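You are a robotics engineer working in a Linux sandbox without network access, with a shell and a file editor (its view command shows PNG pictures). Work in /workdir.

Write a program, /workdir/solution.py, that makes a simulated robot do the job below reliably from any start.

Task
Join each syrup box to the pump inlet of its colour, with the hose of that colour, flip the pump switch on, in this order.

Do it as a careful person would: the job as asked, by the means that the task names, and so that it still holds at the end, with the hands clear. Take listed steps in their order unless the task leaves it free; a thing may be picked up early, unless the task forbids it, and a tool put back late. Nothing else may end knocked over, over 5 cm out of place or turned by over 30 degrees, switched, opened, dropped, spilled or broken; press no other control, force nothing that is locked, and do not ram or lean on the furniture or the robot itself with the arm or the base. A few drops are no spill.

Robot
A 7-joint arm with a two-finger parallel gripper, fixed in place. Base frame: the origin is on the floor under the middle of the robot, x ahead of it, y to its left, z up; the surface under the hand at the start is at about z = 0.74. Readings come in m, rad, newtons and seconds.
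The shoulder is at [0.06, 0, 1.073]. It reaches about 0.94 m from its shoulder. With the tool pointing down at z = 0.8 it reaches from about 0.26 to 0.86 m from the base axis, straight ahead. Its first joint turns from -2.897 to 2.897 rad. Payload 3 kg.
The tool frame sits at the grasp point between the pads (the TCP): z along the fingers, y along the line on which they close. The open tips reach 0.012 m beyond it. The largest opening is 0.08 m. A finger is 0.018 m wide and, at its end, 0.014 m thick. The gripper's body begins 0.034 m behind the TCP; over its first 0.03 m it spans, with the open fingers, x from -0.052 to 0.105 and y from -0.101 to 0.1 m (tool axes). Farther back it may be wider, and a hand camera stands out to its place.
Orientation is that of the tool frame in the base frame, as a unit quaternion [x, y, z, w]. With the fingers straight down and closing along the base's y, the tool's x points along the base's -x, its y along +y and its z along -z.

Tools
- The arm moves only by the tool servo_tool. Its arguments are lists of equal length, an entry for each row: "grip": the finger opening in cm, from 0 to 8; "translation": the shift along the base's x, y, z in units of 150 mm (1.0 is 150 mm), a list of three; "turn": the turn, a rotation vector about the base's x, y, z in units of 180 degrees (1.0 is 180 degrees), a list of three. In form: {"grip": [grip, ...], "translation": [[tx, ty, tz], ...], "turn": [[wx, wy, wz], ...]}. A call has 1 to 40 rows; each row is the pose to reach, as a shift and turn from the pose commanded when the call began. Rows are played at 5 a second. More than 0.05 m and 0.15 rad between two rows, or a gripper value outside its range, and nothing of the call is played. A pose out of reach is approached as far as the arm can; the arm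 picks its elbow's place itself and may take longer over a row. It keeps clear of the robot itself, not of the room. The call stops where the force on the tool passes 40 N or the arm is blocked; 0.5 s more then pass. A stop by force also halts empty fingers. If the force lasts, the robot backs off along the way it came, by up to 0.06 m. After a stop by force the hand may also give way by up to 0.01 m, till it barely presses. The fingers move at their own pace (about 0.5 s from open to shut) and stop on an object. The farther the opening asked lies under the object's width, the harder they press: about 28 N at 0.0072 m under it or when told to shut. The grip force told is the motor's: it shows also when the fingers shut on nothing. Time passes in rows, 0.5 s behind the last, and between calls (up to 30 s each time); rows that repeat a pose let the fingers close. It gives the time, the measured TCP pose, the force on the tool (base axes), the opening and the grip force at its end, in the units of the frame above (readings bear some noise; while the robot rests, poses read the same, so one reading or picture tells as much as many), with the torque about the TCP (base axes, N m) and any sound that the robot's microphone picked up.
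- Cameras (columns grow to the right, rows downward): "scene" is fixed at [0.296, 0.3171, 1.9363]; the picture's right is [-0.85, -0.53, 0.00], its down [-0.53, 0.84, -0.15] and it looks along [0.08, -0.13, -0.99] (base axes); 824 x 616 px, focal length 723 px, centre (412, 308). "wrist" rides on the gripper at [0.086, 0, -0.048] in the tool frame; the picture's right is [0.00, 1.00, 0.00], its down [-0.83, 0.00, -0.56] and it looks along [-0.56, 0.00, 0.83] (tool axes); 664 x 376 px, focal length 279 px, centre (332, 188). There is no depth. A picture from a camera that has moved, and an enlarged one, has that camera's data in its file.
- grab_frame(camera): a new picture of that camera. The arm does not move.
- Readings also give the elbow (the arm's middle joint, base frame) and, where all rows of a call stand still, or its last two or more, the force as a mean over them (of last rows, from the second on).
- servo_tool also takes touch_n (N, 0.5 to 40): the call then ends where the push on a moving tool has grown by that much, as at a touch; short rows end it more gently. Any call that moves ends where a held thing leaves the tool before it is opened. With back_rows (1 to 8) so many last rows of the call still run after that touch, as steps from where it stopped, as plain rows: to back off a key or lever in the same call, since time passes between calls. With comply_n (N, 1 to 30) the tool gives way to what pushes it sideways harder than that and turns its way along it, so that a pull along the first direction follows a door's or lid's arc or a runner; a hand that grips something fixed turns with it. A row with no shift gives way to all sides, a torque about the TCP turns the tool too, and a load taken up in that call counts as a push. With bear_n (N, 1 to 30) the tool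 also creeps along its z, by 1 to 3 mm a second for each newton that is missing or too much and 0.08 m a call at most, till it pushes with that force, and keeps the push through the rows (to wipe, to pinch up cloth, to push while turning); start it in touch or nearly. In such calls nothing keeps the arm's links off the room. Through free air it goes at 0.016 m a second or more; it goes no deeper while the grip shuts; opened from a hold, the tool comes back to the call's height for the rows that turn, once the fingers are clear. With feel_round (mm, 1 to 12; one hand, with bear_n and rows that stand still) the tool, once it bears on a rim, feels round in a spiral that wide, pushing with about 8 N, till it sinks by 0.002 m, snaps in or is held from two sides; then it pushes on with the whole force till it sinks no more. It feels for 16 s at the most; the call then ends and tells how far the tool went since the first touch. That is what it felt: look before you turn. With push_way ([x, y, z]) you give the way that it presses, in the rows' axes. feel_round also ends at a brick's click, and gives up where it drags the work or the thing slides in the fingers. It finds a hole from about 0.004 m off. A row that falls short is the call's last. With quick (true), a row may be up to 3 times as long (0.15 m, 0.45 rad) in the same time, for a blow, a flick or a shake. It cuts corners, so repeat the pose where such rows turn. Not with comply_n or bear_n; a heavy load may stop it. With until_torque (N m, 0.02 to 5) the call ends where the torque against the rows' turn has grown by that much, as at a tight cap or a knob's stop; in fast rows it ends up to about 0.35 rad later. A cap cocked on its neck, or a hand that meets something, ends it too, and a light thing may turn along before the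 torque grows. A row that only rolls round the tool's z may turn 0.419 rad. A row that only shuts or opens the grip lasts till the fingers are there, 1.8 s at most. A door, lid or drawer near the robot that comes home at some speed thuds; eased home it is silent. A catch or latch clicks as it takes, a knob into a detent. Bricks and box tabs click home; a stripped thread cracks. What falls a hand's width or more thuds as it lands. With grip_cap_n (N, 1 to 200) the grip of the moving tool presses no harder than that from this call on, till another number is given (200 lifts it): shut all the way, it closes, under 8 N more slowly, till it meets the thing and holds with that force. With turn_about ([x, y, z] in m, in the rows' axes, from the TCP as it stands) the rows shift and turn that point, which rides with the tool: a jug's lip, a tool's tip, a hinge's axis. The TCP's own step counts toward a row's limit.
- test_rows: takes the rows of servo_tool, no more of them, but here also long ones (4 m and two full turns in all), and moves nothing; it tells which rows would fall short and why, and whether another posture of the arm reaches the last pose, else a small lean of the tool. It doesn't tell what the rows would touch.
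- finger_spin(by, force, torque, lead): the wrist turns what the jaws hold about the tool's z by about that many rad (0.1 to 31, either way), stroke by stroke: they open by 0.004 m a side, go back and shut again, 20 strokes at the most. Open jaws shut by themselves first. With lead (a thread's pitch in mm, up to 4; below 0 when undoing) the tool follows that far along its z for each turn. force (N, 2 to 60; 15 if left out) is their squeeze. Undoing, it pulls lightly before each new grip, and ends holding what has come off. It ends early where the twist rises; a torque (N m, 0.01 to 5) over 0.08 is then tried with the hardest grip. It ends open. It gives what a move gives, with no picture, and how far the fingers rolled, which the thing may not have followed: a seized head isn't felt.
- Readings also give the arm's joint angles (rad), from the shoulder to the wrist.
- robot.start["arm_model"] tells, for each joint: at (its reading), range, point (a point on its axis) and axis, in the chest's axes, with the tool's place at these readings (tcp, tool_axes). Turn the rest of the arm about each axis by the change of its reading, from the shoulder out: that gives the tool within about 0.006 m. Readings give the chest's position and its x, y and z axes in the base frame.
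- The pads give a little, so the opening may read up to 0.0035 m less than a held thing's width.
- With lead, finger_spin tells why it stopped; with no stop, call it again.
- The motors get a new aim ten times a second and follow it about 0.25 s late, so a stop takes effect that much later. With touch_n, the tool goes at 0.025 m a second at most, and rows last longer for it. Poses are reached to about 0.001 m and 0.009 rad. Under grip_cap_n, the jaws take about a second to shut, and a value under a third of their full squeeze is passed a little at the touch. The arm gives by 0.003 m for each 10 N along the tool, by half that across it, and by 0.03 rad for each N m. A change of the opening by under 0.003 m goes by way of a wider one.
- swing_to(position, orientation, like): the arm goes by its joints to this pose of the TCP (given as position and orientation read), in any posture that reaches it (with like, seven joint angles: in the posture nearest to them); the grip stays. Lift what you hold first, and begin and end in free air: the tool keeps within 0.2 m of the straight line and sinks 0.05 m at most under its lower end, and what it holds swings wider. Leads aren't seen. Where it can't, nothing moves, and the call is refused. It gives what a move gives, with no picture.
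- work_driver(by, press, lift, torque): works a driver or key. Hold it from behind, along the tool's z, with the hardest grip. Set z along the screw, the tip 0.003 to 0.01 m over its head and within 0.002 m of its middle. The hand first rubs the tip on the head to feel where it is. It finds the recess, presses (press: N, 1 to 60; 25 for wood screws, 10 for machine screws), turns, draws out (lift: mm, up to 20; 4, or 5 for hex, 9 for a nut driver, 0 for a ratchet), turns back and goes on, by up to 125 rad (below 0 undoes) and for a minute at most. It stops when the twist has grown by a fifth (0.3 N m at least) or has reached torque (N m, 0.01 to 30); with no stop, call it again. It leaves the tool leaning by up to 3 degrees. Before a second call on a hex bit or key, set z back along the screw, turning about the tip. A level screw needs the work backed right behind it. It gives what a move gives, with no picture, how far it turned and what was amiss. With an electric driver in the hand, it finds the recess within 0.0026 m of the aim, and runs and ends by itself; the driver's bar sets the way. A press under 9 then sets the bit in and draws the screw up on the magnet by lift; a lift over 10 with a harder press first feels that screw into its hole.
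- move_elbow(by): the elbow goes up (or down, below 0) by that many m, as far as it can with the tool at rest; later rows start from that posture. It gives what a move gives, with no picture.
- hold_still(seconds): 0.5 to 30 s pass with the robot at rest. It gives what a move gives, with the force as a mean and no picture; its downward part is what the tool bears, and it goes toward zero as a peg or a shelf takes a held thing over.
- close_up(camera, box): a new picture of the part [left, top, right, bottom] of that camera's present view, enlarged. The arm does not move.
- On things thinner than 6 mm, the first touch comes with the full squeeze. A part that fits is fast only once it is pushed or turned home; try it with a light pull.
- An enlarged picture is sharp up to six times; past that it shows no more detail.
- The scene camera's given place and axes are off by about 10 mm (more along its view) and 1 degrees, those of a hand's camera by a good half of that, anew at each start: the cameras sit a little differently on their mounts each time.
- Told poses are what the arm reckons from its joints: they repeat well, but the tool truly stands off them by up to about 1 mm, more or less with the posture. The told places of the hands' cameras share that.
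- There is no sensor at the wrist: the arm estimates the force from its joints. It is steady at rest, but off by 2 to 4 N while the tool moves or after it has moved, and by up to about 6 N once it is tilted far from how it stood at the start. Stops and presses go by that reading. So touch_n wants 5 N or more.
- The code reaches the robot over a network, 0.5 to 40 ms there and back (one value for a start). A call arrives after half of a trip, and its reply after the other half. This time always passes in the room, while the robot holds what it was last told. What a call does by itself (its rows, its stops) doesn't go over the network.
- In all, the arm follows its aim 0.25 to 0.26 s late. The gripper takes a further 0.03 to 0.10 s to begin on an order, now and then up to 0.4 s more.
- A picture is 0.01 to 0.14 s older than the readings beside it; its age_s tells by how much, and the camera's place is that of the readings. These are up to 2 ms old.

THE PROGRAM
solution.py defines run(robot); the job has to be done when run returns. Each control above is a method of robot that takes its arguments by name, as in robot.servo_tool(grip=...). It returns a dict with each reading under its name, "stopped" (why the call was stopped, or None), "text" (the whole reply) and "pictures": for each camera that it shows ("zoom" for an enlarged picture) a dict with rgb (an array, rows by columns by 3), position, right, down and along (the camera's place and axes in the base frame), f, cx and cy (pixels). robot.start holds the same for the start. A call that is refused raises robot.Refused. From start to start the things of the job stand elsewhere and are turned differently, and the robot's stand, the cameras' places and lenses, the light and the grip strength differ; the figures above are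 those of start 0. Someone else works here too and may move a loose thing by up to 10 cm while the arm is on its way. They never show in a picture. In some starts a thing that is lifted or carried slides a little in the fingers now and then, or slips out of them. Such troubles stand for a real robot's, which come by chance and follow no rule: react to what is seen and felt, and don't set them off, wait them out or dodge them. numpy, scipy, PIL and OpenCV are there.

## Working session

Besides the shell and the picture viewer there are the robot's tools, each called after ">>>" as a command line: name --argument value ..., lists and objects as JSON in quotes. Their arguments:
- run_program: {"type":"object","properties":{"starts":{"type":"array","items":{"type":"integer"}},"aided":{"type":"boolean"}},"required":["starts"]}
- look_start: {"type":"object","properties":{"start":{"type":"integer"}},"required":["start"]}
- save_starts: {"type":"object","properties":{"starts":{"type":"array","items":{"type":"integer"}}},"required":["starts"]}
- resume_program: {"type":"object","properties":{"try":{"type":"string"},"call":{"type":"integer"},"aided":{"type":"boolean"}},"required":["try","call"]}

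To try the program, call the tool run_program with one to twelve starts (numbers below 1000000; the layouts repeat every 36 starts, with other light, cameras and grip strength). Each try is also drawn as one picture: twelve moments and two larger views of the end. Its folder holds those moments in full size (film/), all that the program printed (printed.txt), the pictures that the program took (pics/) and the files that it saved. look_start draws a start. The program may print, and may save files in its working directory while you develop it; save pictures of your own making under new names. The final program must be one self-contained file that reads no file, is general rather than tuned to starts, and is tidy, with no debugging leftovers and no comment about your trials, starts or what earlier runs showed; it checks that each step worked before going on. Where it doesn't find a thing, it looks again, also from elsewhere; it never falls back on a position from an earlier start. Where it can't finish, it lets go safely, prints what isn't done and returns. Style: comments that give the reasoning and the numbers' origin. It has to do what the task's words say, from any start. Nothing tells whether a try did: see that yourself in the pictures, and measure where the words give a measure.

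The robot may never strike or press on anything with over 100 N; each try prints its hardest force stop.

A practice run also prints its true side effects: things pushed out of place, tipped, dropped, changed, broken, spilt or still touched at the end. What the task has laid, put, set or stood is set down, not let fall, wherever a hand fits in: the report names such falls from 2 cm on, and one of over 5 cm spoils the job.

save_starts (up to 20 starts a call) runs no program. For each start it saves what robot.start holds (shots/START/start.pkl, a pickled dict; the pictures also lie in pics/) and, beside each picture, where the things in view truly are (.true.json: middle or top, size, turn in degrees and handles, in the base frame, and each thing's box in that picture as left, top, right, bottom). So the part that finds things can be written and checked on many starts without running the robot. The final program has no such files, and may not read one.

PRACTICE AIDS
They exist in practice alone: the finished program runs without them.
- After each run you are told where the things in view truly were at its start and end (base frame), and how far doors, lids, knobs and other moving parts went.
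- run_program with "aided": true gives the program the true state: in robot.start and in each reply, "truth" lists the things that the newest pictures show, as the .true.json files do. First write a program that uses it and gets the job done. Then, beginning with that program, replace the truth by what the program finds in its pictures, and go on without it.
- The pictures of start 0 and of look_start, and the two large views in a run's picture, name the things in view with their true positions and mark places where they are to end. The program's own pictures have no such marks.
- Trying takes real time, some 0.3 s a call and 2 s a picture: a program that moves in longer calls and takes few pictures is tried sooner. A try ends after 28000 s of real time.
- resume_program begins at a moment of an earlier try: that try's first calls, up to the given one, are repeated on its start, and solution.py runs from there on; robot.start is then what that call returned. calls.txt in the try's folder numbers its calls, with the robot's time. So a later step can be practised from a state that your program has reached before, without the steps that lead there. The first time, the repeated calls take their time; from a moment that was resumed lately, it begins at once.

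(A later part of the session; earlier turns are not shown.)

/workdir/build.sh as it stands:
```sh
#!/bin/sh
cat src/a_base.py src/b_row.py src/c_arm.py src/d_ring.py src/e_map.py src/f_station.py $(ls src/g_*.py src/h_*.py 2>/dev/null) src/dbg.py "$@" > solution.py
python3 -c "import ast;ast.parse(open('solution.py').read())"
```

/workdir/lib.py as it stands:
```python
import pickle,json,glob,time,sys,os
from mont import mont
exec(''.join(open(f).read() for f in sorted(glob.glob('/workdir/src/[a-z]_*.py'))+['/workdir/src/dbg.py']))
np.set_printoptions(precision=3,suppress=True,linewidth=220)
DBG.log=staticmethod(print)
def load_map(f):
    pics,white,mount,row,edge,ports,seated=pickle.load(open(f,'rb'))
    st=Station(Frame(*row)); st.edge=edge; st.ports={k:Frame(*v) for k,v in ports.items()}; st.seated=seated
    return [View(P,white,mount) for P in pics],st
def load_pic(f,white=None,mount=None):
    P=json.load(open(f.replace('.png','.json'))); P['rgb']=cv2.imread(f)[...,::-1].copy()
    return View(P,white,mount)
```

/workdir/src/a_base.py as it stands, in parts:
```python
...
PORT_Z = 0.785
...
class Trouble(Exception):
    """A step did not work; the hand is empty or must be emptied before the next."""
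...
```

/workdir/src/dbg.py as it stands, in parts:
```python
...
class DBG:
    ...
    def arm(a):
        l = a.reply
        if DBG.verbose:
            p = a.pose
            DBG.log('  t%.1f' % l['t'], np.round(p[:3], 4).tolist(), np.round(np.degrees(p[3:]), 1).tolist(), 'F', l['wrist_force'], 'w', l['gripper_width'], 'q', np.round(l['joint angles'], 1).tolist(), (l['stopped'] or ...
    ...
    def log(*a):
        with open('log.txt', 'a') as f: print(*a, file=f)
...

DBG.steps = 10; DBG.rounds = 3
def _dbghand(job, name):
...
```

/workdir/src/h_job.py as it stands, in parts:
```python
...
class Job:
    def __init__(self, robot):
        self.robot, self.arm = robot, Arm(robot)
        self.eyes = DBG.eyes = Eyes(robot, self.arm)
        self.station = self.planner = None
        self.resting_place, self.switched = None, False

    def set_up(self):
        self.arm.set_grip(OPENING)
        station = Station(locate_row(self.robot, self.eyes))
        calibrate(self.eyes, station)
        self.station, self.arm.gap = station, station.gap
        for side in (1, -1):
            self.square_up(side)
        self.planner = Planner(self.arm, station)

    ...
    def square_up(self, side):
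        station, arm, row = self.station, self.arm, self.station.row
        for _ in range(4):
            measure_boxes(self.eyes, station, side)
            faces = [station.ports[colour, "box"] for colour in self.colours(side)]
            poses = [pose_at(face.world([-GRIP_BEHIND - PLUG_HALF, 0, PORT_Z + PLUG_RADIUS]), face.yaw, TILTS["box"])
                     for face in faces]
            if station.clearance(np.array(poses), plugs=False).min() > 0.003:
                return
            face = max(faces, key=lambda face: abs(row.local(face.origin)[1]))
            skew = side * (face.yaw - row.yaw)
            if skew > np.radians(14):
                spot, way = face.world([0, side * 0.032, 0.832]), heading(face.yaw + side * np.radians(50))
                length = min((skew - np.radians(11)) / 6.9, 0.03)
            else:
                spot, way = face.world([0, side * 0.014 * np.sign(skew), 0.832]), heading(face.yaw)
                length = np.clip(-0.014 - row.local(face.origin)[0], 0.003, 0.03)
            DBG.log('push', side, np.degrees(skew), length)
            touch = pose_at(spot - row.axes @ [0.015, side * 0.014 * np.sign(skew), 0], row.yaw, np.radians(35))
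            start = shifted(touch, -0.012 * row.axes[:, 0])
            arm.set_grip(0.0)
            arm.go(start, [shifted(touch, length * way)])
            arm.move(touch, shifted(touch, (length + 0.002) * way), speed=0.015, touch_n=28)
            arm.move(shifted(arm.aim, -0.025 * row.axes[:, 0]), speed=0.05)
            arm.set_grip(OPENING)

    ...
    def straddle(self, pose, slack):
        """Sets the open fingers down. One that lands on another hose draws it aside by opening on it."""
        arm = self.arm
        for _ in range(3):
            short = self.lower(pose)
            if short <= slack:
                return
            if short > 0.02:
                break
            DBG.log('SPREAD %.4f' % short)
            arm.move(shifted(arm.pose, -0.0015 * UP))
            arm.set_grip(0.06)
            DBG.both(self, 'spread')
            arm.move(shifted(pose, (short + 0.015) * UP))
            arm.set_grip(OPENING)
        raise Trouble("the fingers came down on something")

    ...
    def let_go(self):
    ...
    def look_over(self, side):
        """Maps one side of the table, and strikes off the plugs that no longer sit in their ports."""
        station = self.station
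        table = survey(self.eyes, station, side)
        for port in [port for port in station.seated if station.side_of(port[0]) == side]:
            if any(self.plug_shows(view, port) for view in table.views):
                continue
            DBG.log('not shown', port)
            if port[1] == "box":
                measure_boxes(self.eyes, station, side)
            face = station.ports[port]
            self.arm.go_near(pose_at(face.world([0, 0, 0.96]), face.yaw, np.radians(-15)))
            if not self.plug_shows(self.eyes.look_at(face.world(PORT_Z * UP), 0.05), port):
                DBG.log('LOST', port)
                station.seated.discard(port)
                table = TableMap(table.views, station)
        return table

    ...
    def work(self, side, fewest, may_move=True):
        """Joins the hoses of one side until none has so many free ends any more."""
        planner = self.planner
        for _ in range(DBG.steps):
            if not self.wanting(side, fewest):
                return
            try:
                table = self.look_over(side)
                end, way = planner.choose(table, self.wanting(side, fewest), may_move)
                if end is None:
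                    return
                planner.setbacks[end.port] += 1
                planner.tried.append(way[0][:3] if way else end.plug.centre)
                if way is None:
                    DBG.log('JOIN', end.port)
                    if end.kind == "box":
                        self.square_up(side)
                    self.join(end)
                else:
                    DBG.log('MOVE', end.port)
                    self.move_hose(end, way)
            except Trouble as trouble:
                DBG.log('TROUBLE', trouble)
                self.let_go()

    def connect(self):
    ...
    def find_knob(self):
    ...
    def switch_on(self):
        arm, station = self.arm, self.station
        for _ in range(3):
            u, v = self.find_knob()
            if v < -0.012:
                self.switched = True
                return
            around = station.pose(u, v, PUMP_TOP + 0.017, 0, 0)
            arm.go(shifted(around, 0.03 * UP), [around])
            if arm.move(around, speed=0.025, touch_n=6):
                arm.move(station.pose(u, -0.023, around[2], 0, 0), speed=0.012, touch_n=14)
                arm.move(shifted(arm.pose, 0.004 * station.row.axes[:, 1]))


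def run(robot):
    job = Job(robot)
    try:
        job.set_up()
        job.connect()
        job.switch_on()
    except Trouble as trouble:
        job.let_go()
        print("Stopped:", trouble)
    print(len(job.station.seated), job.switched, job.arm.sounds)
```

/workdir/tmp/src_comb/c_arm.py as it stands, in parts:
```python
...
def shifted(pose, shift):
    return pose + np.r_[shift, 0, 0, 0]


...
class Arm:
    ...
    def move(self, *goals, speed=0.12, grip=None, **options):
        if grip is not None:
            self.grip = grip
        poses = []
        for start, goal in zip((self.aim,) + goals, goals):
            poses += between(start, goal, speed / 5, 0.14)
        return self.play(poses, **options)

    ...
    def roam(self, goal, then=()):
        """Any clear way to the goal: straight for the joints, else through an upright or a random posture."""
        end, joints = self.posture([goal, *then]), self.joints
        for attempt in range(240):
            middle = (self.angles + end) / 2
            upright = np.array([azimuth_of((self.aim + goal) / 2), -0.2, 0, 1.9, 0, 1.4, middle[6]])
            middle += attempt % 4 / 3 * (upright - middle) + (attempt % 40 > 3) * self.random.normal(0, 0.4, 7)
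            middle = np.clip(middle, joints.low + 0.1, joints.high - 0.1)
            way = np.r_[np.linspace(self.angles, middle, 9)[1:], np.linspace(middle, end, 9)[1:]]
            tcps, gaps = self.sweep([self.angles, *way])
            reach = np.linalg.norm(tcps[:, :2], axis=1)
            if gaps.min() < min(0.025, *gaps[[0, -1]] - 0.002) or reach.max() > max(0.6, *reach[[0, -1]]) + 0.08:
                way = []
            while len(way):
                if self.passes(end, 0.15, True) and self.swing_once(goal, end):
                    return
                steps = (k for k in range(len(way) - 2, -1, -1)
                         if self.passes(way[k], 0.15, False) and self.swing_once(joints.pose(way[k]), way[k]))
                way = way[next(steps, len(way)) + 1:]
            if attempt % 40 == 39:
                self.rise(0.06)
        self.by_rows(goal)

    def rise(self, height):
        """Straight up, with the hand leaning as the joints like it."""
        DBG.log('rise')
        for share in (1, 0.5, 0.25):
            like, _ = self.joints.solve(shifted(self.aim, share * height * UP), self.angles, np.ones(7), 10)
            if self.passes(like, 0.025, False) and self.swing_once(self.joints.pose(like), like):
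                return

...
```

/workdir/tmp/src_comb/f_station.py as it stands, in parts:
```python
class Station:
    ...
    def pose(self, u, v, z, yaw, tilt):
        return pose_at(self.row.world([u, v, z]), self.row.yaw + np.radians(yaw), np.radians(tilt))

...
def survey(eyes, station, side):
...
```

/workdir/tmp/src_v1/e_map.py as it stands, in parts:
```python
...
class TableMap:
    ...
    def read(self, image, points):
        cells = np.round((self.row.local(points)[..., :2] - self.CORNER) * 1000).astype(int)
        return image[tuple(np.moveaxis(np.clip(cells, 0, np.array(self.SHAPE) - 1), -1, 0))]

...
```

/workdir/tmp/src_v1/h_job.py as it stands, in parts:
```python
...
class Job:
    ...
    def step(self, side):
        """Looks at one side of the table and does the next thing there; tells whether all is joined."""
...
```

```bash
cd /workdir; cat src/d_ring.py src/e_map.py src/f_station.py
```

```text
def circle(radius, count):
    angles = np.arange(count) * 2 * np.pi / count
    return radius * np.stack([0 * angles, np.cos(angles), np.sin(angles)], -1)


def find_rings(view, face, radius, depth, side, turns=(0.0,), count=1):
    """The clearest white rings near a face, each as (colour inside, its frame, pixels on the line)."""
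    scale = view.f / np.linalg.norm(face.world([0, np.mean(side), PORT_Z]) - view.origin)
    lines = cv2.morphologyEx(view.image.min(-1), cv2.MORPH_TOPHAT, disc(max(int(0.004 * scale) | 1, 5)))
    soft = cv2.GaussianBlur(np.minimum(lines / 0.2, 1), (0, 0), 0.001 * scale)
    centres = face.world(grid(np.arange(*depth, 0.002), np.arange(*side, 0.0015), [PORT_Z]))
    yaws, scores = face.yaw + np.array(turns), []
    for yaw in yaws:
        around = [view.sample(soft, centres[:, None] + circle(share * radius, points) @ turn(UP, yaw).T).mean(1)
                  for share, points in ((1.0, 24), (0.7, 12), (1.25, 12))]
        scores.append(around[0] - 0.5 * (around[1] + around[2]))
    yaws, scores = yaws[np.argmax(scores, 0)], np.max(scores, 0)
    pixels, rings = view.project(centres), []
    while len(rings) < count and scores.max() > 0.08:
        best = scores.argmax()
        ring = Frame(centres[best], yaws[best])
        hue, saturation, value = np.median(
            view.sample(view.hsv, ring.world(circle(0.7 * radius, 24) + PORT_Z * UP), cv2.INTER_NEAREST), 0)
        DBG.rings.append((round(float(scores.max()), 2), int(hue), round(float(saturation), 2), round(float(value), 2)))
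        label = label_of(hue, saturation * value)
        colour = next((colour for colour in HUES if LABELS[colour] == label), None)
        rings.append((colour, ring, ring_pixels(view, lines, ring, radius)))
        scores[np.linalg.norm(pixels - pixels[best], axis=1) < 1.4 * radius * scale] = 0
    return rings


def ring_pixels(view, lines, face, radius):
    centre = face.world(PORT_Z * UP)
    radii = radius + np.linspace(-0.0035, 0.0035, 57)
    spokes = circle(1.0, 60) @ face.axes.T
    profiles = view.sample(lines, centre + spokes[:, None] * radii[:, None])
    peak = profiles.max(1, keepdims=True)
    weight = np.maximum(profiles - 0.6 * peak, 0) + 1e-9
    at = weight @ radii / weight.sum(1)
    spread = np.sqrt(np.maximum(weight @ radii ** 2 / weight.sum(1) - at ** 2, 0))
    good = (peak[:, 0] > 0.06) & (spread < 0.0006)
    return view.project(centre + spokes * at[:, None])[good]


def ring_misfit(view, pixels, face, radius, z=PORT_Z):
    centre = face.world(z * UP)
    return np.linalg.norm(view.on_plane(pixels, centre, face.axes[:, 0]) - centre, axis=1) - radius
class Plug:
    def __init__(self, centre, yaw, pitch=0.0):
        self.centre, self.yaw, self.pitch = np.array(centre, float), yaw, pitch
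        self.axes = turn(UP, yaw) @ turn((0, -1, 0), pitch)

    def world(self, local):
        return np.asarray(local, float) @ self.axes.T + self.centre

    def borders(self, eye):
        """Where the body's colour ends as seen from one end: points, ways along and ways out, in its axes."""
        x, y, z = (eye - self.centre) @ self.axes
        front, grazing = np.arctan2(z, y), np.arccos(BODY_RADIUS / np.hypot(y, z))
        axis, half, borders = np.array([-np.sign(x), 0, 0]), PLUG_HALF - 0.0005, []
        for angle in front + np.linspace(-1.1, 1.1, 11):
            spoke = np.array([0, np.cos(angle), np.sin(angle)])
            borders += [(half * axis + BODY_RADIUS * spoke, np.cross(axis, spoke), axis),
                        (-half * axis + FERRULE_RADIUS * spoke, np.cross(axis, spoke), -axis)]
        for angle, x in grid([front - grazing, front + grazing], np.linspace(-0.012, 0.012, 11)):
            spoke = np.array([0, np.cos(angle), np.sin(angle)])
            borders.append((x * axis + BODY_RADIUS * spoke, axis, spoke))
        return np.swapaxes(borders, 0, 1)


def fit_plug(views, colour, plug):
    scales = [view.f / np.linalg.norm(plug.centre - view.origin) / 1000 for view in views]
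    kin = [LABELS[other] for other in HUES if HUES[other] == HUES[colour]]
    masks = [np.float32(np.isin(view.labels(int(2 * scale) | 1), kin)) for view, scale in zip(views, scales)]
    for span in (7.0, 5.0, 3.0, 1.5, 1.0):
        found = []
        for view, mask, scale in zip(views, masks, scales):
            points, along, out = plug.borders(view.origin)
            pixels = view.project(plug.world(points))
            along, out = [view.project(plug.world(points + 1e-4 * way)) - pixels for way in (along, out)]
            normals = along[:, ::-1] * [1, -1] / np.linalg.norm(along, axis=1, keepdims=True)
            normals *= np.sign((normals * out).sum(1, keepdims=True))
            steps = np.linspace(-span, span, 57) * scale
            lines = pixels[:, None] + normals[:, None] * steps[:, None]
            inside = cv2.remap(mask, np.float32(lines - 0.5), None, cv2.INTER_LINEAR) > 0.5
            distance = np.where(inside[:, :-1] & ~inside[:, 1:], abs(steps[:-1]), np.inf)
            good = np.isfinite(distance.min(1))
            border = (lines[:, :-1] + lines[:, 1:])[good, distance[good].argmin(1)] / 2
            found.append((view, points[good], border, normals[good] / scale))

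        def misfit(values):
            trial = Plug(values[:3], *values[3:])
            return np.concatenate([[(values[2] - TABLE - PLUG_RADIUS) / 0.004, values[4] / 0.2]]
                                  + [((view.project(trial.world(points)) - border) * normals).sum(1)
                                     for view, points, border, normals in found])

        fit = least_squares(misfit, [*plug.centre, plug.yaw, plug.pitch], loss="cauchy", f_scale=span / 3,
                            x_scale=[1e-3] * 3 + [0.05] * 2, max_nfev=20)
        plug = Plug(fit.x[:3], *fit.x[3:])
    agreeing = (abs(fit.fun) < 0.5).sum() / len(views)
    DBG.log('fit', colour, np.round(fit.x[:3], 4), np.round(np.degrees(fit.x[3:]), 1), 'agree', agreeing)
    # A plug can slope only as far as its middle is off the table.
    slope = max(plug.centre[2] - TABLE - BODY_RADIUS, 0) / PLUG_HALF
    return Plug(plug.centre, plug.yaw, np.clip(plug.pitch, -slope, slope)) if agreeing > 22 else None


def find_edge(views, row):
    depths, line = np.arange(-0.31, -0.17, 0.001), np.arange(-0.1, 0.1, 0.002)
    strengths = []
    for view in views:
        points = grid(depths, line + row.local(view.origin)[1], [TABLE]).reshape(len(depths), -1, 3)
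        profile = np.median(view.sample(view.image, row.world(points)), 1)
        strengths.append(np.linalg.norm(profile[4:] - profile[:-4], axis=1))
    return depths[2 + np.min(strengths, 0).argmax()]


class Sheet:
    """One picture laid flat on the table in 1 mm cells, with the height at which a second one agrees."""
    CORNER, SHAPE = np.array([-0.29, -0.66]), (400, 1320)
    HEIGHTS = np.arange(0.004, 0.053, 0.004)

    def __init__(self, views, labels, station):
        (view, other), row = views, station.row
        self.row = row
        u, v = (np.arange(count) / 1000 + corner for count, corner in zip(self.SHAPE, self.CORNER))
        flat = row.world(grid(u, v, [TABLE + PLUG_RADIUS])).reshape(*self.SHAPE, 3)
        self.labels = view.sample(labels[0], flat, cv2.INTER_NEAREST)
        self.labels[u < station.edge - 0.02] = UNSEEN
        cells = self.labels > BARE
        own, rays = self.labels[cells], flat[cells] - view.origin
        best, self.points = np.full(len(own), -np.inf), flat
        agreement, points = np.zeros(self.SHAPE, np.float32), flat[cells]
        weight = cv2.blur(np.float32(cells), (11, 11))[cells]
        for height in self.HEIGHTS:
            level = view.origin + rays * (TABLE + height - view.origin[2]) / rays[:, 2:]
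            seen = other.pick(labels[1], level)
            agreement[cells] = np.where(seen == own, 1.0, 0.5 * (seen != BARE))
            score = cv2.blur(agreement, (11, 11))[cells] / weight - 5 * abs(height - PLUG_RADIUS)
            points[score > best], best = level[score > best], np.maximum(score, best)
        self.points[cells] = points
        self.labels[cells] = np.where(best > 0.25, own, UNSEEN)

    def plugs(self, colour):
        cells = np.uint8(self.labels == LABELS[colour])
        thick = cv2.morphologyEx(cv2.morphologyEx(cells, cv2.MORPH_CLOSE, disc(5)), cv2.MORPH_OPEN, disc(13))
        count, parts = cv2.connectedComponents(thick)
        strand = self.points[(cells > 0) & (cv2.dilate(thick, disc(7)) == 0)][:, :2]
        for part in range(1, count):
            centre = self.points[(parts == part) & (cells > 0)].mean(0)
            spreads, axes = np.linalg.eigh(np.cov(self.row.axes[:2, :2] @ np.argwhere(parts == part).T / 1000))
            width, length = np.sqrt(12 * spreads)
            if not (0.021 < length < 0.044 and 0.011 < width < 0.022 and centre[2] < TABLE + 0.026):
                continue
            # The hose leaves the rear end, past the bare ferrule.
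            ahead, astern = [(np.linalg.norm(strand - centre[:2] - way * 0.033 * axes[:, 1], axis=1) < 0.011).sum()
                             for way in (1, -1)]
            if max(ahead, astern) > 15 + 1.5 * min(ahead, astern):
                x, y = axes[:, 1] * np.sign(astern - ahead)
                yield Plug(centre, np.arctan2(y, x))


class TableMap:
    def __init__(self, views, station):
        self.views = views
        labels = [view.labels() for view in views]
        for view, image in zip(views, labels):
            for frame, near, far, half, top in station.solids():
                corners = frame.world(grid([near - 0.005, far], [-half - 0.004, half + 0.004], [TABLE, top + 0.004]))
                outline = cv2.convexHull(np.clip(view.project(corners), -9e3, 9e3).astype(np.int32))
                cv2.fillConvexPoly(image, outline, UNSEEN)
        self.sheets = [Sheet(views[::way], labels[::way], station) for way in (1, -1)]
        self.hoses, self.plugs = {}, {}
        for colour in HUES:
            points = []
            for sheet in self.sheets:
                cells = cv2.morphologyEx(np.uint8(sheet.labels == LABELS[colour]), cv2.MORPH_OPEN, disc(3))
                _, parts, sizes, _ = cv2.connectedComponentsWithStats(cells)
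                kept = (cells > 0) & (sizes[parts, cv2.CC_STAT_AREA] > 50)
                points.append(sheet.points[::2, ::2][kept[::2, ::2]])
            self.hoses[colour], self.plugs[colour] = np.concatenate(points), []
            for plug in (plug for sheet in self.sheets for plug in sheet.plugs(colour)):
                known = [other.centre for other in self.plugs[colour]]
                known += [station.ports[port].world([-0.025, 0, PORT_Z]) for port in station.seated]
                if all(np.linalg.norm(plug.centre - centre) > 0.02 for centre in known):
                    self.plugs[colour].append(plug)
        self.others = {colour: cKDTree(np.concatenate([self.hoses[other] for other in HUES if other != colour])[:, :2])
                       for colour in HUES}

    def lengths(self, colour, root):
        """The length of hose from its root on, as a function of places on it."""
        nodes = np.unique(np.round(np.vstack([root, self.hoses[colour]])[:, :2] / 0.005), axis=0) * 0.005
        tree, hops = cKDTree(nodes), np.linalg.norm(nodes[:, None] - nodes, axis=-1)
        # Long hops count for more, so a hidden stretch is bridged only where no way leads round.
        order, before = dijkstra(hops * (1 + hops / 0.012), indices=tree.query(root[:2])[1], return_predecessors=True)
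        lengths = np.zeros(len(nodes))
        for k in np.argsort(order)[1:]:
            lengths[k] = lengths[before[k]] + hops[k, before[k]]
        return lambda points: lengths[tree.query(points[..., :2])[1]]

    def room(self, colour, poses, shape):
        """How far a flat shape that rides with each pose stays from the hoses of other colours."""
        points = (spun(shape, poses[..., 3]) + poses[..., None, :3])[..., :2]
        return np.minimum(self.others[colour].query(points, distance_upper_bound=0.04)[0].min(-1), 0.04)
class Station:
    def __init__(self, row):
        self.row, self.edge = row, None
        self.ports, self.seated = {}, set()

    def solids(self, plugs=False):
        solids = [(self.row, 0, PUMP_DEPTH, PUMP_HALF, PUMP_TOP)]
        solids += [(face, 0, BOX_DEPTH, BOX_HALF, BOX_TOP)
                   for (_, kind), face in self.ports.items() if kind == "box"]
        if plugs:
            solids += [(self.ports[port], -0.045, 0, 0.009, PORT_Z + 0.009) for port in self.seated]
        return solids

    def gap(self, points, plugs=True):
        gap = np.inf
        for frame, near, far, half, top in self.solids(plugs):
            u, v, z = np.moveaxis(frame.local(points), -1, 0)
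            gap = np.minimum(gap, np.maximum(np.maximum(near - u, u - far), np.maximum(abs(v) - half, z - top)))
        return gap

    def clearance(self, poses, plugs=True):
        return self.gap(hand_at(poses[..., :3], attitude(poses)), plugs).min(-1)

    def pose(self, u, v, z, yaw, tilt):
        return pose_at(self.row.world([u, v, z]), self.row.yaw + np.radians(yaw), np.radians(tilt))

    def anchor(self, colour):
        return next((kind for kind in ("inlet", "box") if (colour, kind) in self.seated), None)

    def side_of(self, colour):
        return np.sign(self.row.local(self.ports[colour, "box"].origin)[1])


class Eyes:
    def __init__(self, robot, arm):
        self.robot, self.arm = robot, arm
        self.white, self.mount = None, np.zeros(6)
        self.lens = View(robot.start["pictures"]["wrist"])
        start = arm.pose
        self.lens_origin = (self.lens.told_origin - start[:3]) @ attitude(start)
        self.lens_axes = attitude(start).T @ self.lens.told_axes

    def look(self):
        picture = self.robot.grab_frame(camera="wrist")["pictures"]["wrist"]
        return View(picture, self.white, self.mount)

    def look_at(self, points, margin):
        pose, lens = self.arm.pose, self.lens
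        lens.told_origin = pose[:3] + attitude(pose) @ self.lens_origin
        lens.told_axes = attitude(pose) @ self.lens_axes
        lens.remount(self.mount)
        pixels = lens.project(np.atleast_2d(points))
        spare = margin * lens.f / np.linalg.norm(np.atleast_2d(points).mean(0) - lens.origin)
        size = lens.size * np.clip(((np.ptp(pixels, axis=0) + 2 * spare) / lens.size).max(), 0.2, 1)
        corner = np.clip((pixels.max(0) + pixels.min(0) - size) / 2, 0, lens.size - size)
        reply = self.robot.close_up(camera="wrist", box=[int(x) for x in (*corner, *(corner + size))])
        return View(reply["pictures"]["zoom"], self.white, self.mount)


def locate_row(robot, eyes):
    views = [View(picture) for picture in robot.start["pictures"].values()]
    for azimuth in np.radians([0, 45, -45, 0]):
        score, row = find_row(views)
        if score > 1.2:
            return row
        eyes.arm.go(pose_at(0.4 * heading(azimuth) + 1.2 * UP, azimuth, 0.0))
        views += [eyes.look(), View(robot.grab_frame(camera="scene")["pictures"]["scene"])]
    raise Trouble("the pump and the boxes were not found")


def calibrate(eyes, station):
    sightings = []
    for place in ((-0.07, 0, 0.97, 0, -15), (-0.12, -0.1, 0.95, 40, 5), (-0.12, 0.1, 0.95, -40, 5),
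                  (-0.10, 0, 0.86, 0, 15)):
        eyes.arm.go_near(station.pose(*place))
        if eyes.white is None:
            view = eyes.look()
            table = station.row.world(grid(np.linspace(-0.19, -0.06, 20), np.linspace(-0.25, 0.25, 50), [TABLE]))
            eyes.white = np.median(view.sample(view.rgb, table), 0)
        view = eyes.look_at(station.row.world([[0, -PUMP_HALF, PORT_Z], [0, PUMP_HALF, PORT_Z]]), 0.035)
        rings = find_rings(view, station.row, INLET_RING, (-0.05, 0.05), (-0.15, 0.15), count=6)
        sightings += [(view, *ring) for ring in rings if ring[0] and len(ring[2]) > 35]
    centres = {colour: [face.origin for _, seen, face, _ in sightings if seen == colour] for colour in HUES}
    if min(map(len, centres.values())) < 2:
        raise Trouble("not all inlets were found")
    centres = {colour: np.median(found, 0) for colour, found in centres.items()}
    order = sorted(HUES, key=lambda colour: station.row.local(centres[colour])[1])
    slots = dict(zip(order, INLET_SLOTS))

    def inlet(values, colour):
        return Frame(Frame(values[6:8], values[8]).world([0, slots[colour], 0]), values[8])

    def misfit(values):
        errors = [values[:6] / np.repeat([0.01, 0.02], 3)]
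        for view, colour, _, pixels in sightings:
            view.remount(values[:6])
            errors.append(1000 * ring_misfit(view, pixels, inlet(values, colour), INLET_RING))
        return np.concatenate(errors)

    guess = np.r_[np.zeros(6), np.mean(list(centres.values()), 0)[:2], station.row.yaw]
    result = least_squares(misfit, guess, loss="soft_l1", f_scale=0.3, x_scale=1e-3)
    DBG.log('cal', len(sightings), np.round(result.x[:3] * 1e3, 1), np.round(np.degrees(result.x[3:6]), 2), result.x[6:], np.median(abs(result.fun)), eyes.white)
    if np.median(abs(result.fun)) > 0.4:
        raise Trouble("the inlets do not fit one pump")
    eyes.mount, station.row = result.x[:6], Frame(result.x[6:8], result.x[8])
    station.ports.update({(colour, "inlet"): inlet(result.x, colour) for colour in HUES})


def measure_boxes(eyes, station, side):
    row, found = station.row, {}
    for u, v, z in ((-0.12, 0.26, 0.95), (-0.16, 0.33, 0.95), (-0.09, 0.2, 0.94)):
        eyes.arm.go_near(station.pose(u, side * v, z, 0, 10))
        view = eyes.look_at(row.world([[0, side * 0.15, PORT_Z], [0, side * 0.45, PORT_Z]]), 0.03)
        for colour, face, pixels in find_rings(view, row, BOX_RING, (-0.11, 0.03), sorted((side * 0.14, side * 0.48)),
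                                               side * np.radians([0, 20]), count=4):
            if colour and colour not in found and len(pixels) > 35:
                fit = least_squares(lambda p: 1000 * ring_misfit(view, pixels, Frame(p[:2], p[2]), BOX_RING),
                                    [*face.origin[:2], face.yaw], loss="soft_l1", f_scale=0.2, x_scale=1e-3)
                if np.median(abs(fit.fun)) < 0.3:
                    found[colour] = Frame(fit.x[:2], fit.x[2])
                DBG.log('box', colour, len(pixels), np.round(row.local([*fit.x[:2], 0])[:2], 4), 'yaw %.1f' % np.degrees(fit.x[2] - row.yaw), 'med %.2f' % np.median(abs(fit.fun)))
        station.ports.update({(colour, "box"): face for colour, face in found.items()})
        done = [colour for colour, kind in station.seated if kind == "box" and station.side_of(colour) == side]
        if len(found) + len(done) >= 3:
            return
    raise Trouble("not all boxes were found")


def survey(eyes, station, side):
    views = []
    places = [station.pose(-0.17, side * 0.14, 1.03, 0, -13), station.pose(-0.08, side * 0.28, 1.03, 0, -25)]
    for pose in sorted(places, key=lambda pose: np.linalg.norm(pose[:3] - eyes.arm.aim[:3])):
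        eyes.arm.go_near(pose)
        views.append(eyes.look())
    if station.edge is None:
        station.edge = find_edge(views, station.row)
        DBG.log('edge', station.edge)
    table = TableMap(views, station)
    DBG.map(table, station)
    return table
```

```bash
cd /workdir; cat src/g_plan.py; cat st.sh; cat lg.sh; cat ms.sh; cat mkres.py
```

```text
TILTS = {"inlet": np.radians(20), "box": np.radians(29)}
GRIP_BEHIND = 0.0125
OPENING = 0.026
CARRY = 0.835
HOSE_SPAN = 0.31
FOOTPRINT = grid(np.linspace(-0.009, 0.009, 4), np.linspace(-0.026, 0.026, 9), [0.0])
AROUND_PLUG = np.r_[FOOTPRINT - [0.0075, 0, 0], grid(np.linspace(-0.028, 0.022, 6), [0.0], [0.0])]
UNDER_CAMERA = grid([-0.137, -0.122, -0.107], [-0.012, 0, 0.012], [0.0])


def grips_at(points, yaws, tilt, behind=0.0):
    """Poses with the finger tips 1 mm over the table and the TCP so far behind these points."""
    yaws = np.asarray(yaws, float)
    poses = np.zeros(yaws.shape + (6,))
    poses[..., 0] = points[..., 0] - behind * np.cos(yaws)
    poses[..., 1] = points[..., 1] - behind * np.sin(yaws)
    poses[..., 2] = TABLE + 0.001 + 0.009 * np.sin(tilt) + 0.012 * np.cos(tilt)
    poses[..., 3], poses[..., 4] = yaws, tilt
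    return poses


def about_face(poses, turned=True):
    """The same lean of the fingers with the camera on the other side."""
    return np.where(np.asarray(turned)[..., None], poses * [1, 1, 1, 1, -1, -1] + [0, 0, 0, np.pi, 0, 0], poses)


def shortfall(value, wanted):
    return np.maximum(1 - value / wanted, 0)


def bearing(vectors):
    return np.arctan2(vectors[..., 1], vectors[..., 0])


class End:
    """A free end of a hose and the port that it belongs in; its plug may be a guess."""

    def __init__(self, port, face, plug, root, seen, hanging=False):
        self.port, self.face, self.plug, self.root = port, face, plug, root
        self.seen, self.hanging = seen, hanging
        self.colour, self.kind = port
        self.turned = self.needs_turning(grips_at(plug.centre, plug.yaw, 0.0))

    def winding(self, poses):
        """The facing from which the hand turns the plug to its port the short way; the long way curls the hose."""
        return wrap(poses[..., 3] - self.face.yaw) + wrap(self.face.yaw - azimuth_of(poses))

    def needs_turning(self, poses):
        return (self.kind == "inlet") & (self.winding(poses) < np.radians(-90))

    def grip(self, plug, tilt=None):
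        return about_face(grips_at(plug.centre, plug.yaw, tilt or TILTS[self.kind], GRIP_BEHIND), self.turned)

    def journey(self):
        """The hand's rough way from the plug to the port."""
        pick = self.grip(self.plug)
        before, home = (about_face(pose_at(self.face.world([u, 0, z]), self.face.yaw, TILTS[self.kind]), self.turned)
                        for u, z in ((-0.075, CARRY), (-0.02, PORT_Z + PLUG_RADIUS)))
        return [pick, *between(shifted(pick, (CARRY - pick[2]) * UP), before, 0.15, 0.7), home]


class Planner:
    def __init__(self, arm, station):
        self.arm, self.station = arm, station
        self.setbacks, self.fallen, self.tried = Counter(), Counter(), []
        self.random = np.random.default_rng(0)

    def ends(self, table, colour):
        station, points = self.station, table.hoses[colour]
        anchor = station.anchor(colour)
        if len(points) < 100:
            return
        if anchor:
            roots = {"box" if anchor == "inlet" else "inlet": station.ports[colour, anchor].world([-0.04, 0, PORT_Z])}
        else:
            order = np.argsort(station.side_of(colour) * station.row.local(points)[:, 1])
            roots = {"box": np.median(points[order[:40]], 0), "inlet": np.median(points[order[-40:]], 0)}
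        for kind, root in roots.items():
            port, face = (colour, kind), station.ports[colour, kind]
            last = np.median(points[np.argsort(table.lengths(colour, root)(points))[-40:]], 0)
            span = np.linalg.norm(last - root)
            plugs = [plug for plug in table.plugs[colour] if anchor or np.linalg.norm(plug.centre - root) > span / 2]
            if plugs:
                yield End(port, face, max(plugs, key=lambda plug: np.linalg.norm(plug.centre - root)), root, True)
                continue
            yaw, hanging = bearing(last - root), station.row.local(last)[0] < station.edge + 0.01
            last = last + hanging * max(HOSE_SPAN - span, 0) * heading(yaw)
            yield End(port, face, Plug(last, yaw), root, False, hanging and span < 0.26)

    def urgency(self, end):
        station = self.station
        cost = 0.1 * self.setbacks[end.port] ** 2
        if station.anchor(end.colour):
            return cost + 8 + 10 * (INLET_SLOTS[-1] - abs(station.row.local(station.ports[end.colour, "inlet"].origin)[1]))
        return cost + 5 * (station.row.local((end.plug.centre + end.root) / 2)[0] - station.edge) + 5 * (end.kind == "box")

    def tries_at(self, point):
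        return sum(np.linalg.norm(point[:2] - spot[:2]) < 0.012 for spot in self.tried)

    def choose(self, table, colours, may_move):
        """The end to work on and the way on which to move its hose, or None for that if its plug can be taken."""
        ends = [end for colour in colours for end in self.ends(table, colour)]
        plans = [(self.pick_cost(table, end) + self.urgency(end), end, None) for end in ends]
        for end in sorted(ends, key=self.urgency):
            if may_move and 2.5 + self.urgency(end) < min(plan[0] for plan in plans):
                cost, way = (self.fetch if self.station.anchor(end.colour) else self.shift)(table, end)
                plans.append((2.5 + self.urgency(end) + 0.3 * cost, end, way))
        plans = [plan for plan in plans if plan[0] < (np.inf if may_move else 2.5)]
        return min(plans, key=lambda plan: plan[0])[1:] if plans else (None, None)

    def pick_cost(self, table, end):
        if not end.seen:
            return np.inf
        station, plug = self.station, end.plug
        pose, spot = end.grip(plug), pose_at(plug.centre, plug.yaw, 0.0)
        clearance, beside = station.clearance(pose), table.room(end.colour, spot, AROUND_PLUG)
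        inside = station.row.local(plug.centre)[0] - station.edge
        DBG.log('pick?', end.port, np.round(station.row.local(plug.centre) * 1e3), 'yaw %.0f facing %.0f' % (np.degrees(wrap(plug.yaw - station.row.yaw)), np.degrees(facing(pose))), 'turned' * int(end.turned), 'clear %.3f beside %.3f' % (clearance, beside), self.tries_at(plug.centre), clearance > 0.004 and beside > 0.003 and self.arm.reaches(raised(pose, CRUISE), pose))
        if (clearance < 0.005 or beside < 0.003 or inside < -0.005 or self.tries_at(plug.centre) > 1
                or (end.winding(pose) < np.radians(-115) and not end.turned)
                or not self.arm.reaches(raised(pose, CRUISE), pose)):
            return np.inf
        return shortfall(beside, 0.008) + 10 * cramp(pose) + 0.3 * shortfall(table.room(end.colour, spot, UNDER_CAMERA), 0.005)

    def hose_grips(self, table, end):
        """Poses that take hold of a plain piece of the hose or of this end's plug, with their costs."""
        station, colour, points = self.station, end.colour, table.hoses[end.colour]
        tree, holds, poses, costs = cKDTree(points[:, :2]), [], [], []
        if end.seen:
            holds = [(end.plug.world([x, 0, 0]), end.plug.yaw, 0.8, [0]) for x in (-0.008, 0.002, 0.012)]
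        for seed in points[np.unique(np.round(points[:, :2] / 0.008), axis=0, return_index=True)[1]]:
            middle = points[tree.query_ball_point(seed[:2], 0.008)].mean(0)
            piece = points[tree.query_ball_point(middle[:2], 0.018)]
            if len(piece) < 20:
                continue
            spreads, axes = np.linalg.eigh(np.cov(piece[:, :2].T))
            width, length = np.sqrt(12 * abs(spreads))
            if width < 0.015 and length > 0.026:
                holds.append((middle, bearing(axes[:, 1]), 60 * width, [-20, 0, 20]))
        for middle, yaw, cost, skews in holds:
            for way, skew, tilt in grid([0, np.pi], np.radians(skews), np.radians([0, 25])):
                pose = grips_at(middle, yaw + way + skew, tilt, 0.007 * tilt)
                pose[2] = max(pose[2], middle[2] - 0.003)
                poses.append(pose)
                costs.append(cost + 15 * (middle[2] - TABLE) + abs(skew) + tilt + self.tries_at(middle))
        poses, costs = np.reshape(poses, (-1, 6)), np.array(costs)
        if len(poses):
            beside = table.room(colour, poses, FOOTPRINT)
            costs += shortfall(beside, 0.008) + 2 * (beside < 0.003) + awkward(poses)
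            costs += 2 * shortfall(station.row.local(poses[:, :3])[:, 0] - station.edge, 0.008)
            costs[station.clearance(poses) < 0.006] = np.inf
        return poses, costs

    def landing_costs(self, table, end, centres, yaws):
        """How badly the plug would lie at these places for being taken."""
        picks = grips_at(centres, yaws, TILTS[end.kind], GRIP_BEHIND)
        picks = about_face(picks, end.needs_turning(picks))
        return (3 * shortfall(self.station.clearance(picks), 0.03) + awkward(picks)
                + 3 * shortfall(table.room(end.colour, grips_at(centres, yaws, 0.0), AROUND_PLUG), 0.04) ** 1.5
                + 2 * shortfall(self.station.row.local(centres)[:, 0] - self.station.edge, 0.06)
                + 0.1 * self.setbacks[end.port] * self.random.standard_normal(len(centres)))

    def first_open(self, plans):
        for cost, way, *info in sorted(plans, key=lambda plan: plan[0])[:40]:
            steps = np.array([step for leg in zip(way, way[1:]) for step in between(*leg, 0.02, 0.2)])
            if self.station.clearance(steps).min() > 0.005 and self.arm.reaches(raised(way[0], CRUISE), *way):
                DBG.shift(self.station, cost, way, *info)
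                return cost, way
        return np.inf, None

    def shift(self, table, end):
        """Draws a loose hose over the table as a whole, to where the plug at this end lies free."""
        station, row, plug = self.station, self.station.row, end.plug
        points = table.hoses[end.colour][::20]
        # Another loose hose that touches this one may come along.
        own = cKDTree(table.hoses[end.colour][:, :2])
        towed = [table.hoses[other][::20] for other in HUES if len(table.hoses[other]) and not station.anchor(other)
                 and np.sort(own.query(table.hoses[other][:, :2])[0])[:10].max() < 0.004]
        u, v, turns = grid(np.arange(station.edge + 0.04, -0.08, 0.01),
                           row.local(plug.centre)[1] + np.arange(-0.2, 0.21, 0.02),
                           np.radians([0, 10, -10, 25, -25, 50, -50])).T
        centres = row.world(np.c_[u, v, np.full(len(u), plug.centre[2])])
        moves = centres - plug.centre
        body, convoy = (spun(np.vstack([*part, plug.centre]) - plug.centre, turns) + centres[:, None]
                        for part in ([points], towed))
        inward = -station.side_of(end.colour) * row.local(centres)[:, 1]
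        costs = (self.landing_costs(table, end, centres, plug.yaw + turns)
                 + 2 * abs(turns) + 3 * np.linalg.norm(moves, axis=1) + 2 * (np.linalg.norm(moves, axis=1) < 0.02)
                 + 30 * np.maximum(inward + station.side_of(end.colour) * row.local(plug.centre)[1], 0)
                 + shortfall(row.local(body)[..., 0].min(1) - station.edge, 0.03)
                 + shortfall(row.local(convoy)[..., 0].min(1) - station.edge, 0.03)
                 + 40 * np.maximum(abs(row.local(body)[..., 1]).max(1) - 0.58, 0)
                 + 0.5 * shortfall(station.gap(body).min(1), 0.015))
        best = np.argsort(costs)[:100]
        grips, grip_costs = self.hose_grips(table, end)
        reach = np.linalg.norm(grips[:, :3] - plug.centre, axis=1)
        grip_costs = grip_costs + 6 * reach + 0.2 * abs(wrap(grips[:, 3] - row.yaw))
        plans = []
        for k in np.argsort(grip_costs)[:80]:
            grip = grips[k]
            goals = np.tile(grip, (len(best), 1))
            goals[:, :2] = (centres[best] + spun(grip[:3] - plug.centre, turns[best])[:, 0])[:, :2]
            goals[:, 3] += turns[best]
            along = (goals[:, :3] - grip[:3]) @ row.axes[:, 1]
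            # A long piece that is pushed ahead of the fingers veers off.
            ahead = (np.sign(along)[:, None] * ((points - grip[:3]) @ row.axes[:, 1])).max(1)
            total = (grip_costs[k] + costs[best] + awkward(goals) + 60 * abs(along) * np.maximum(ahead - 0.15, 0)
                     + 0.7 * shortfall(table.room(end.colour, goals, FOOTPRINT), 0.005)
                     + shortfall(row.local(goals[:, :3])[:, 0] - station.edge, 0.02))
            for j in np.argsort(total)[:2]:
                corner = shifted(grip + 0.3 * (goals[j] - grip), 0.4 * along[j] * row.axes[:, 1])
                way = [grip, *(shifted(pose, 0.02 * UP) for pose in (grip, corner, goals[j])), goals[j]]
                plans.append((total[j], way, end, centres[best[j]], plug.yaw + turns[best[j]]))
        return self.first_open([plan for plan in plans if plan[0] < np.inf])

    def fetch(self, table, end):
        """Lifts a hose that is joined at one end, swings it round that end and lays it along the table."""
        station, row, root = self.station, self.station.row, end.root
        toward = np.sign((station.ports[end.port].origin - root) @ row.axes[:, 1])
        sides, angles, bends = grid([1, -1], np.radians([35, 45, 55, 65, 75]), np.radians([0, 15, 30, 45])).T
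        outward = row.yaw + np.pi
        spokes, tails = outward - sides * angles, outward - sides * (angles + bends)
        # A hanging tail has bends that are not seen. Each time it falls off again, it is turned farther in.
        extra = end.hanging * np.radians(15 + 25 * (self.fallen[end.port] % 3))
        grips, grip_costs = self.hose_grips(table, end)
        spans = np.maximum(np.linalg.norm(grips[:, :3] - root, axis=1), 0.85 * table.lengths(end.colour, root)(grips))
        grip_costs = np.where(spans > 0.13, grip_costs + 8 * np.maximum(0.28 - spans, 0)
                              + 25 * np.maximum(0.19 - spans, 0), np.inf)
        plans = []
        for k in np.argsort(grip_costs)[:60]:
            grip, span = grips[k], 0.96 * spans[k]
            tail = np.linalg.norm(end.plug.centre - grip[:3]) if end.seen else max(HOSE_SPAN - spans[k], 0.03)
            now = end.plug.yaw if end.hanging else bearing(end.plug.world([0.03 * end.seen, 0, 0]) - grip[:3])
            goals = np.tile(grip, (len(tails), 1))
            goals[:, :3] = root + np.sqrt(span ** 2 - 0.03 ** 2) * spun([1.0, 0, 0], spokes)[:, 0]
            goals[:, 2] = grips_at(root, 0.0, grip[4])[2]
            goals[:, 3] += wrap(tails - now) - sides * extra
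            centres = goals[:, :3] + tail * spun([1.0, 0, 0], tails)[:, 0]
            total = (grip_costs[k] + self.landing_costs(table, end, centres, tails) + awkward(goals)
                     + 15 * abs(row.local(centres)[:, 0] + 0.14) + abs(bends - np.radians(25))
                     + 2 * end.seen * shortfall(np.linalg.norm(centres - end.plug.centre, axis=1), 0.05)
                     + (4 if end.kind == "box" else 1) * (sides != toward)
                     + 0.5 * shortfall(table.room(end.colour, goals, FOOTPRINT), 0.005))
            total[station.clearance(goals) < 0.008] = np.inf
            for j in np.argsort(total)[:2]:
                height = TABLE + 0.04 + 0.75 * tail
                radius = np.sqrt(max(span ** 2 - (height - PORT_Z) ** 2, 0.06 ** 2))
                first, leaning = bearing(grip[:3] - root), turn(np.cross(heading(now), UP), 3.3 * tail) @ attitude(grip)
                arch = [pose_of(root + radius * heading(first + share * wrap(spokes[j] - first)) + (height - PORT_Z) * UP,
                                turn(UP, share * (goals[j, 3] - grip[3])) @ leaning) for share in np.linspace(0, 1, 4)]
                way = [grip, shifted(grip, 0.02 * UP), *arch, shifted(goals[j], 0.02 * UP), goals[j]]
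                plans.append((total[j], way, end, centres[j], tails[j]))
        return self.first_open([plan for plan in plans if plan[0] < np.inf])


def awkward(poses):
    """A cost for poses near the ends of the last joint or of the arm's reach."""
    radius = np.linalg.norm(poses[..., :2] - SHOULDER[:2], axis=-1)
    return (5 * np.maximum(abs(facing(poses) - np.radians(45)) - np.radians(145), 0)
            + 30 * np.maximum(radius - 0.76, 0) + 20 * cramp(poses))


#!/bin/sh
# one line for each run: the steps in short
for d in "$@"; do echo "${d##*/}: $(grep '^SPREAD\|^COMB\|^JOIN\|^MOVE\|^TROUBLE\|^FEEL\|^LOST\|^push\|^swing by rows\|^refused\|^not shown\|thud\|^SEATED' $d/log.txt | sed "s/^  t.*thud.*/THUD/; s/^SEATED.*/+/; s/JOIN ('\(...\)[a-z]*', '\(.\).*/J\1.\2/; s/COMB ('\(...\)[a-z]*', '\(.\).*/c\1.\2/; s/^SPREAD.*/spread/; s/MOVE ('\(...\)[a-z]*', '\(.\).*/m\1.\2/; s/^TROUBLE \(.*\)/[\1]/; s/^push.*/push/; s/^refused.*/refused/" | awk '$0!="refused"||p!=$0{print} {p=$0}' | sed 's/the fingers came down on something/down on sth/; s/swing by rows/rows/' | tr '\n' ' ' | sed 's/ +/+/g')"; done
#!/bin/sh
# lg.sh RUNDIR : the planner's log without arm lines
grep -v '^  t\|^swing' $1/log.txt | cut -c1-190 | sed 's/  */ /g'
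#!/bin/sh
# ms.sh RUNDIR n n n : the real halves of these maps
d=$1; shift
python3 - "$d" "$@" <<'PY'
import sys,cv2,glob,os
from mont import mont
d=sys.argv[1]; fs=[f'{d}/m{int(n):03d}.png' for n in sys.argv[2:]] or sorted(glob.glob(d+'/m*.png'))
mont([cv2.imread(f)[:,:780] for f in fs],3,520,'tmp/m.png',[os.path.basename(f)[:4] for f in fs])
PY
# mkres.py RUNDIR MAPNUMBER 'python body' : builds solution.py that resumes with the station of that map; prints the call number
import sys,pickle,base64,re,os
d,n,body=sys.argv[1],int(sys.argv[2]),sys.argv[3]
pics,*rest=pickle.load(open(f'{d}/d{n:03d}_map.pkl','rb'))
k=int(re.search(r'start(\d+)',d).group(1))%36
s=pickle.load(open(f'shots/{k}/start.pkl','rb'))
blob=base64.b64encode(pickle.dumps((rest,{x:s[x] for x in ('arm_model','chest position','chest axes')}))).decode()
open('tmp/res.py','w').write(f'''
def run(robot):
    import base64
    (white,mount,row,edge,ports,seated),model=_pk.loads(base64.b64decode("{blob}"))
    robot.start.update(robot.hold_still(seconds=0.5)); robot.start.update(model)
    robot.start["pictures"]={{c:robot.grab_frame(camera=c)["pictures"][c] for c in ("wrist","scene")}}
    job=Job(robot); job.eyes.white,job.eyes.mount=white,mount
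    st=Station(Frame(*row)); st.edge=edge; st.ports={{k:Frame(*v) for k,v in ports.items()}}; st.seated=seated
    job.station,job.arm.gap,job.planner=st,st.gap,Planner(job.arm,st); job.arm.grip=OPENING
'''+''.join('    '+l+'\n' for l in body.split(';'))+'    print(len(st.seated),job.arm.sounds)\n')
os.system('./build.sh tmp/res.py')
L=open(d+'/log.txt').read().split('\n'); i=L.index('MAP m%03d'%n)
t=next(float(l.split()[0][1:]) for l in L[i::-1] if l.startswith('  t'))
print([l.split()[0] for l in open(d+'/calls.txt') if float(l.split()[1])<=t+0.01 and 'swing' in l or 'servo' in l and float(l.split()[1])<=t+0.01][-1],t)
```

```bash
cd /workdir; cp -r src tmp/src_v5; python3 - <<'E'
import re
def sub(f,a,b):
    s=open(f).read(); assert s.count(a)==1,(f,a,s.count(a)); open(f,'w').write(s.replace(a,b))
sub('src/g_plan.py','radius = np.sqrt(max(span ** 2 - (height - PORT_Z) ** 2, 0.06 ** 2))','radius = np.sqrt(max((0.96 * span) ** 2 - (height - PORT_Z) ** 2, 0.06 ** 2))')
sub('src/c_arm.py','''            reach = np.linalg.norm(tcps[:, :2], axis=1)
            if gaps.min() < min(0.025, *gaps[[0, -1]] - 0.002) or reach.max() > max(0.6, *reach[[0, -1]]) + 0.08:
                way = []
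''','''            stray = cKDTree(np.linspace(tcps[0], tcps[-1], 20)).query(tcps)[0].max()
            if (gaps.min() < min(0.025, *gaps[[0, -1]] - 0.002) or stray > 0.2 + 0.002 * attempt
                    or tcps[:, 2].min() < tcps[[0, -1], 2].min() - 0.04):
                way = []
''')
sub('src/f_station.py','''def survey(eyes, station, side):
    views = []
    places = [station.pose(-0.17, side * 0.14, 1.03, 0, -13), station.pose(-0.08, side * 0.28, 1.03, 0, -25)]''','''def survey(eyes, station, side, aside):
    views = []
    places = [station.pose(-0.17, side * (0.14 + aside), 1.03, 0, -13),
              station.pose(-0.08, side * (0.28 + aside), 1.03, 0, -25)]''')
sub('src/h_job.py','table = survey(self.eyes, station, side)','table = survey(self.eyes, station, side, (0, 0.08, -0.12)[self.misses[side] % 3])')
sub('src/h_job.py','self.resting_place, self.switched = None, False','self.resting_place, self.switched, self.misses = None, False, Counter()')
sub('src/h_job.py','''                if end is None:
                    return
''','''                if end is None:
                    self.misses[side] += may_move
                    return
''')
sub('src/h_job.py','''            for side in (1, -1):
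                self.look_over(side)
            if len''','''            for side in (1, -1):
                self.persist(self.look_over, side)
            if len''')
sub('src/h_job.py','''    def set_up(self):''','''    def persist(self, step, *arguments):
        """Does a step, and twice more if it goes wrong."""
        for left in (2, 1, 0):
            try:
                return step(*arguments)
            except Trouble as trouble:
                DBG.log('TROUBLE', trouble)
                self.let_go()
                if not left:
                    raise

    def set_up(self):''')
sub('src/h_job.py','''        for _ in range(3):
            u, v = self.find_knob()''','''        for _ in range(4):
            u, v = self.find_knob()''')
sub('src/h_job.py','''                arm.move(shifted(arm.pose, 0.004 * station.row.axes[:, 1]))
''','''                arm.move(shifted(arm.pose, 0.004 * station.row.axes[:, 1]))
        raise Trouble("the switch did not go over")
''')
sub('src/h_job.py','''        job.set_up()
        job.connect()
        job.switch_on()
    except Trouble as trouble:
        job.let_go()
        print("Stopped:", trouble)
''','''        job.persist(job.set_up)
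        job.connect()
        job.persist(job.switch_on)
    except Trouble as trouble:
        print("Stopped:", trouble)
    job.arm.rise(0.1)
''')
E
sed -i 's/DBG.steps = 10; DBG.rounds = 3/DBG.steps = 10; DBG.rounds = 4/' src/dbg.py; ./build.sh; cat t_roam.py | head -60
```

```text
from lib import *
import re
LOG=[]; DBG.log=staticmethod(lambda *a: LOG.append(a[0])); DBG.verbose=False
class Fake:
    class Refused(Exception): pass
    def __init__(s,start): s.start=dict(start); s.J=Joints(start); s.n=0
    def at(s,q):
        p,R,_,_=s.J.forward(np.array(q)); return {'position':p,'orientation':Rotation.from_matrix(R).as_quat(),'joint angles':np.array(q),'stopped':None,'gripper_width':0.026}
    def swing_to(s,position,orientation,like):
        q=np.array(like); _,_,ax,pt=s.J.forward(q)
        if s.J.margins(q,ax,pt)[0].min()<-0.02: raise s.Refused('x')
        s.n+=1; return s.at(like)
    def test_rows(s,**k): return {'would fall short':'x'}
rng=np.random.default_rng(0)
for d in ('021_start46','020_start59','020_start66','020_start105','020_start80'):
    d='runs/'+d; k=int(re.search(r'start(\d+)',d).group(1))%36
    _,st=load_map(sorted(glob.glob(d+'/d*_map.pkl'))[0]); R=Fake(pickle.load(open(f'shots/{k}/start.pkl','rb')))
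    Q=[np.array(m.group(1).split(','),float) for l in open(d+'/log.txt') for m in [re.search(r' q \[([^\]]*)\]',l)] if m]
    Q=np.unique(np.array(Q),axis=0); P=np.array([R.J.pose(q) for q in Q])
    ok=(P[:,2]>0.83)&(st.clearance(P)>0.005); Q,P=Q[ok],P[ok]
    odd=np.argsort(-abs(Q[:,4])-abs(Q[:,2]))[:60]
    bad=0;ns=[];t=time.time();rises=0
    for i in rng.choice(odd,30):
        g=raised(P[rng.choice(odd)],CRUISE) if rng.random()<0.6 else st.pose(-0.17,-0.14,1.03,0,-13)
        arm=Arm(R); arm.gap=st.gap; arm.reply=R.at(Q[i]); arm.aim=arm.pose; R.n=0; LOG.clear()
        try: arm.roam(g); ns.append(R.n)
        except Trouble as e: bad+=1; print('  ',e,Q[i],np.round(P[i,2],3),np.round(arm.angles,1))
        rises+=LOG.count('rise')
    print(d,'bad',bad,'swings',np.mean(ns).round(1),max(ns),'rises',rises,'%.1fs'%((time.time()-t)/30))
```

```bash
cd /workdir; timeout 550 python3 t_roam.py
```

```text
runs/021_start46 bad 0 swings 1.3 3 rises 2 0.1s
runs/020_start59 bad 0 swings 1.4 3 rises 3 0.1s
runs/020_start66 bad 0 swings 1.5 4 rises 2 0.1s
runs/020_start105 bad 0 swings 2.2 7 rises 18 0.2s
runs/020_start80 bad 0 swings 1.2 2 rises 0 0.0s
```

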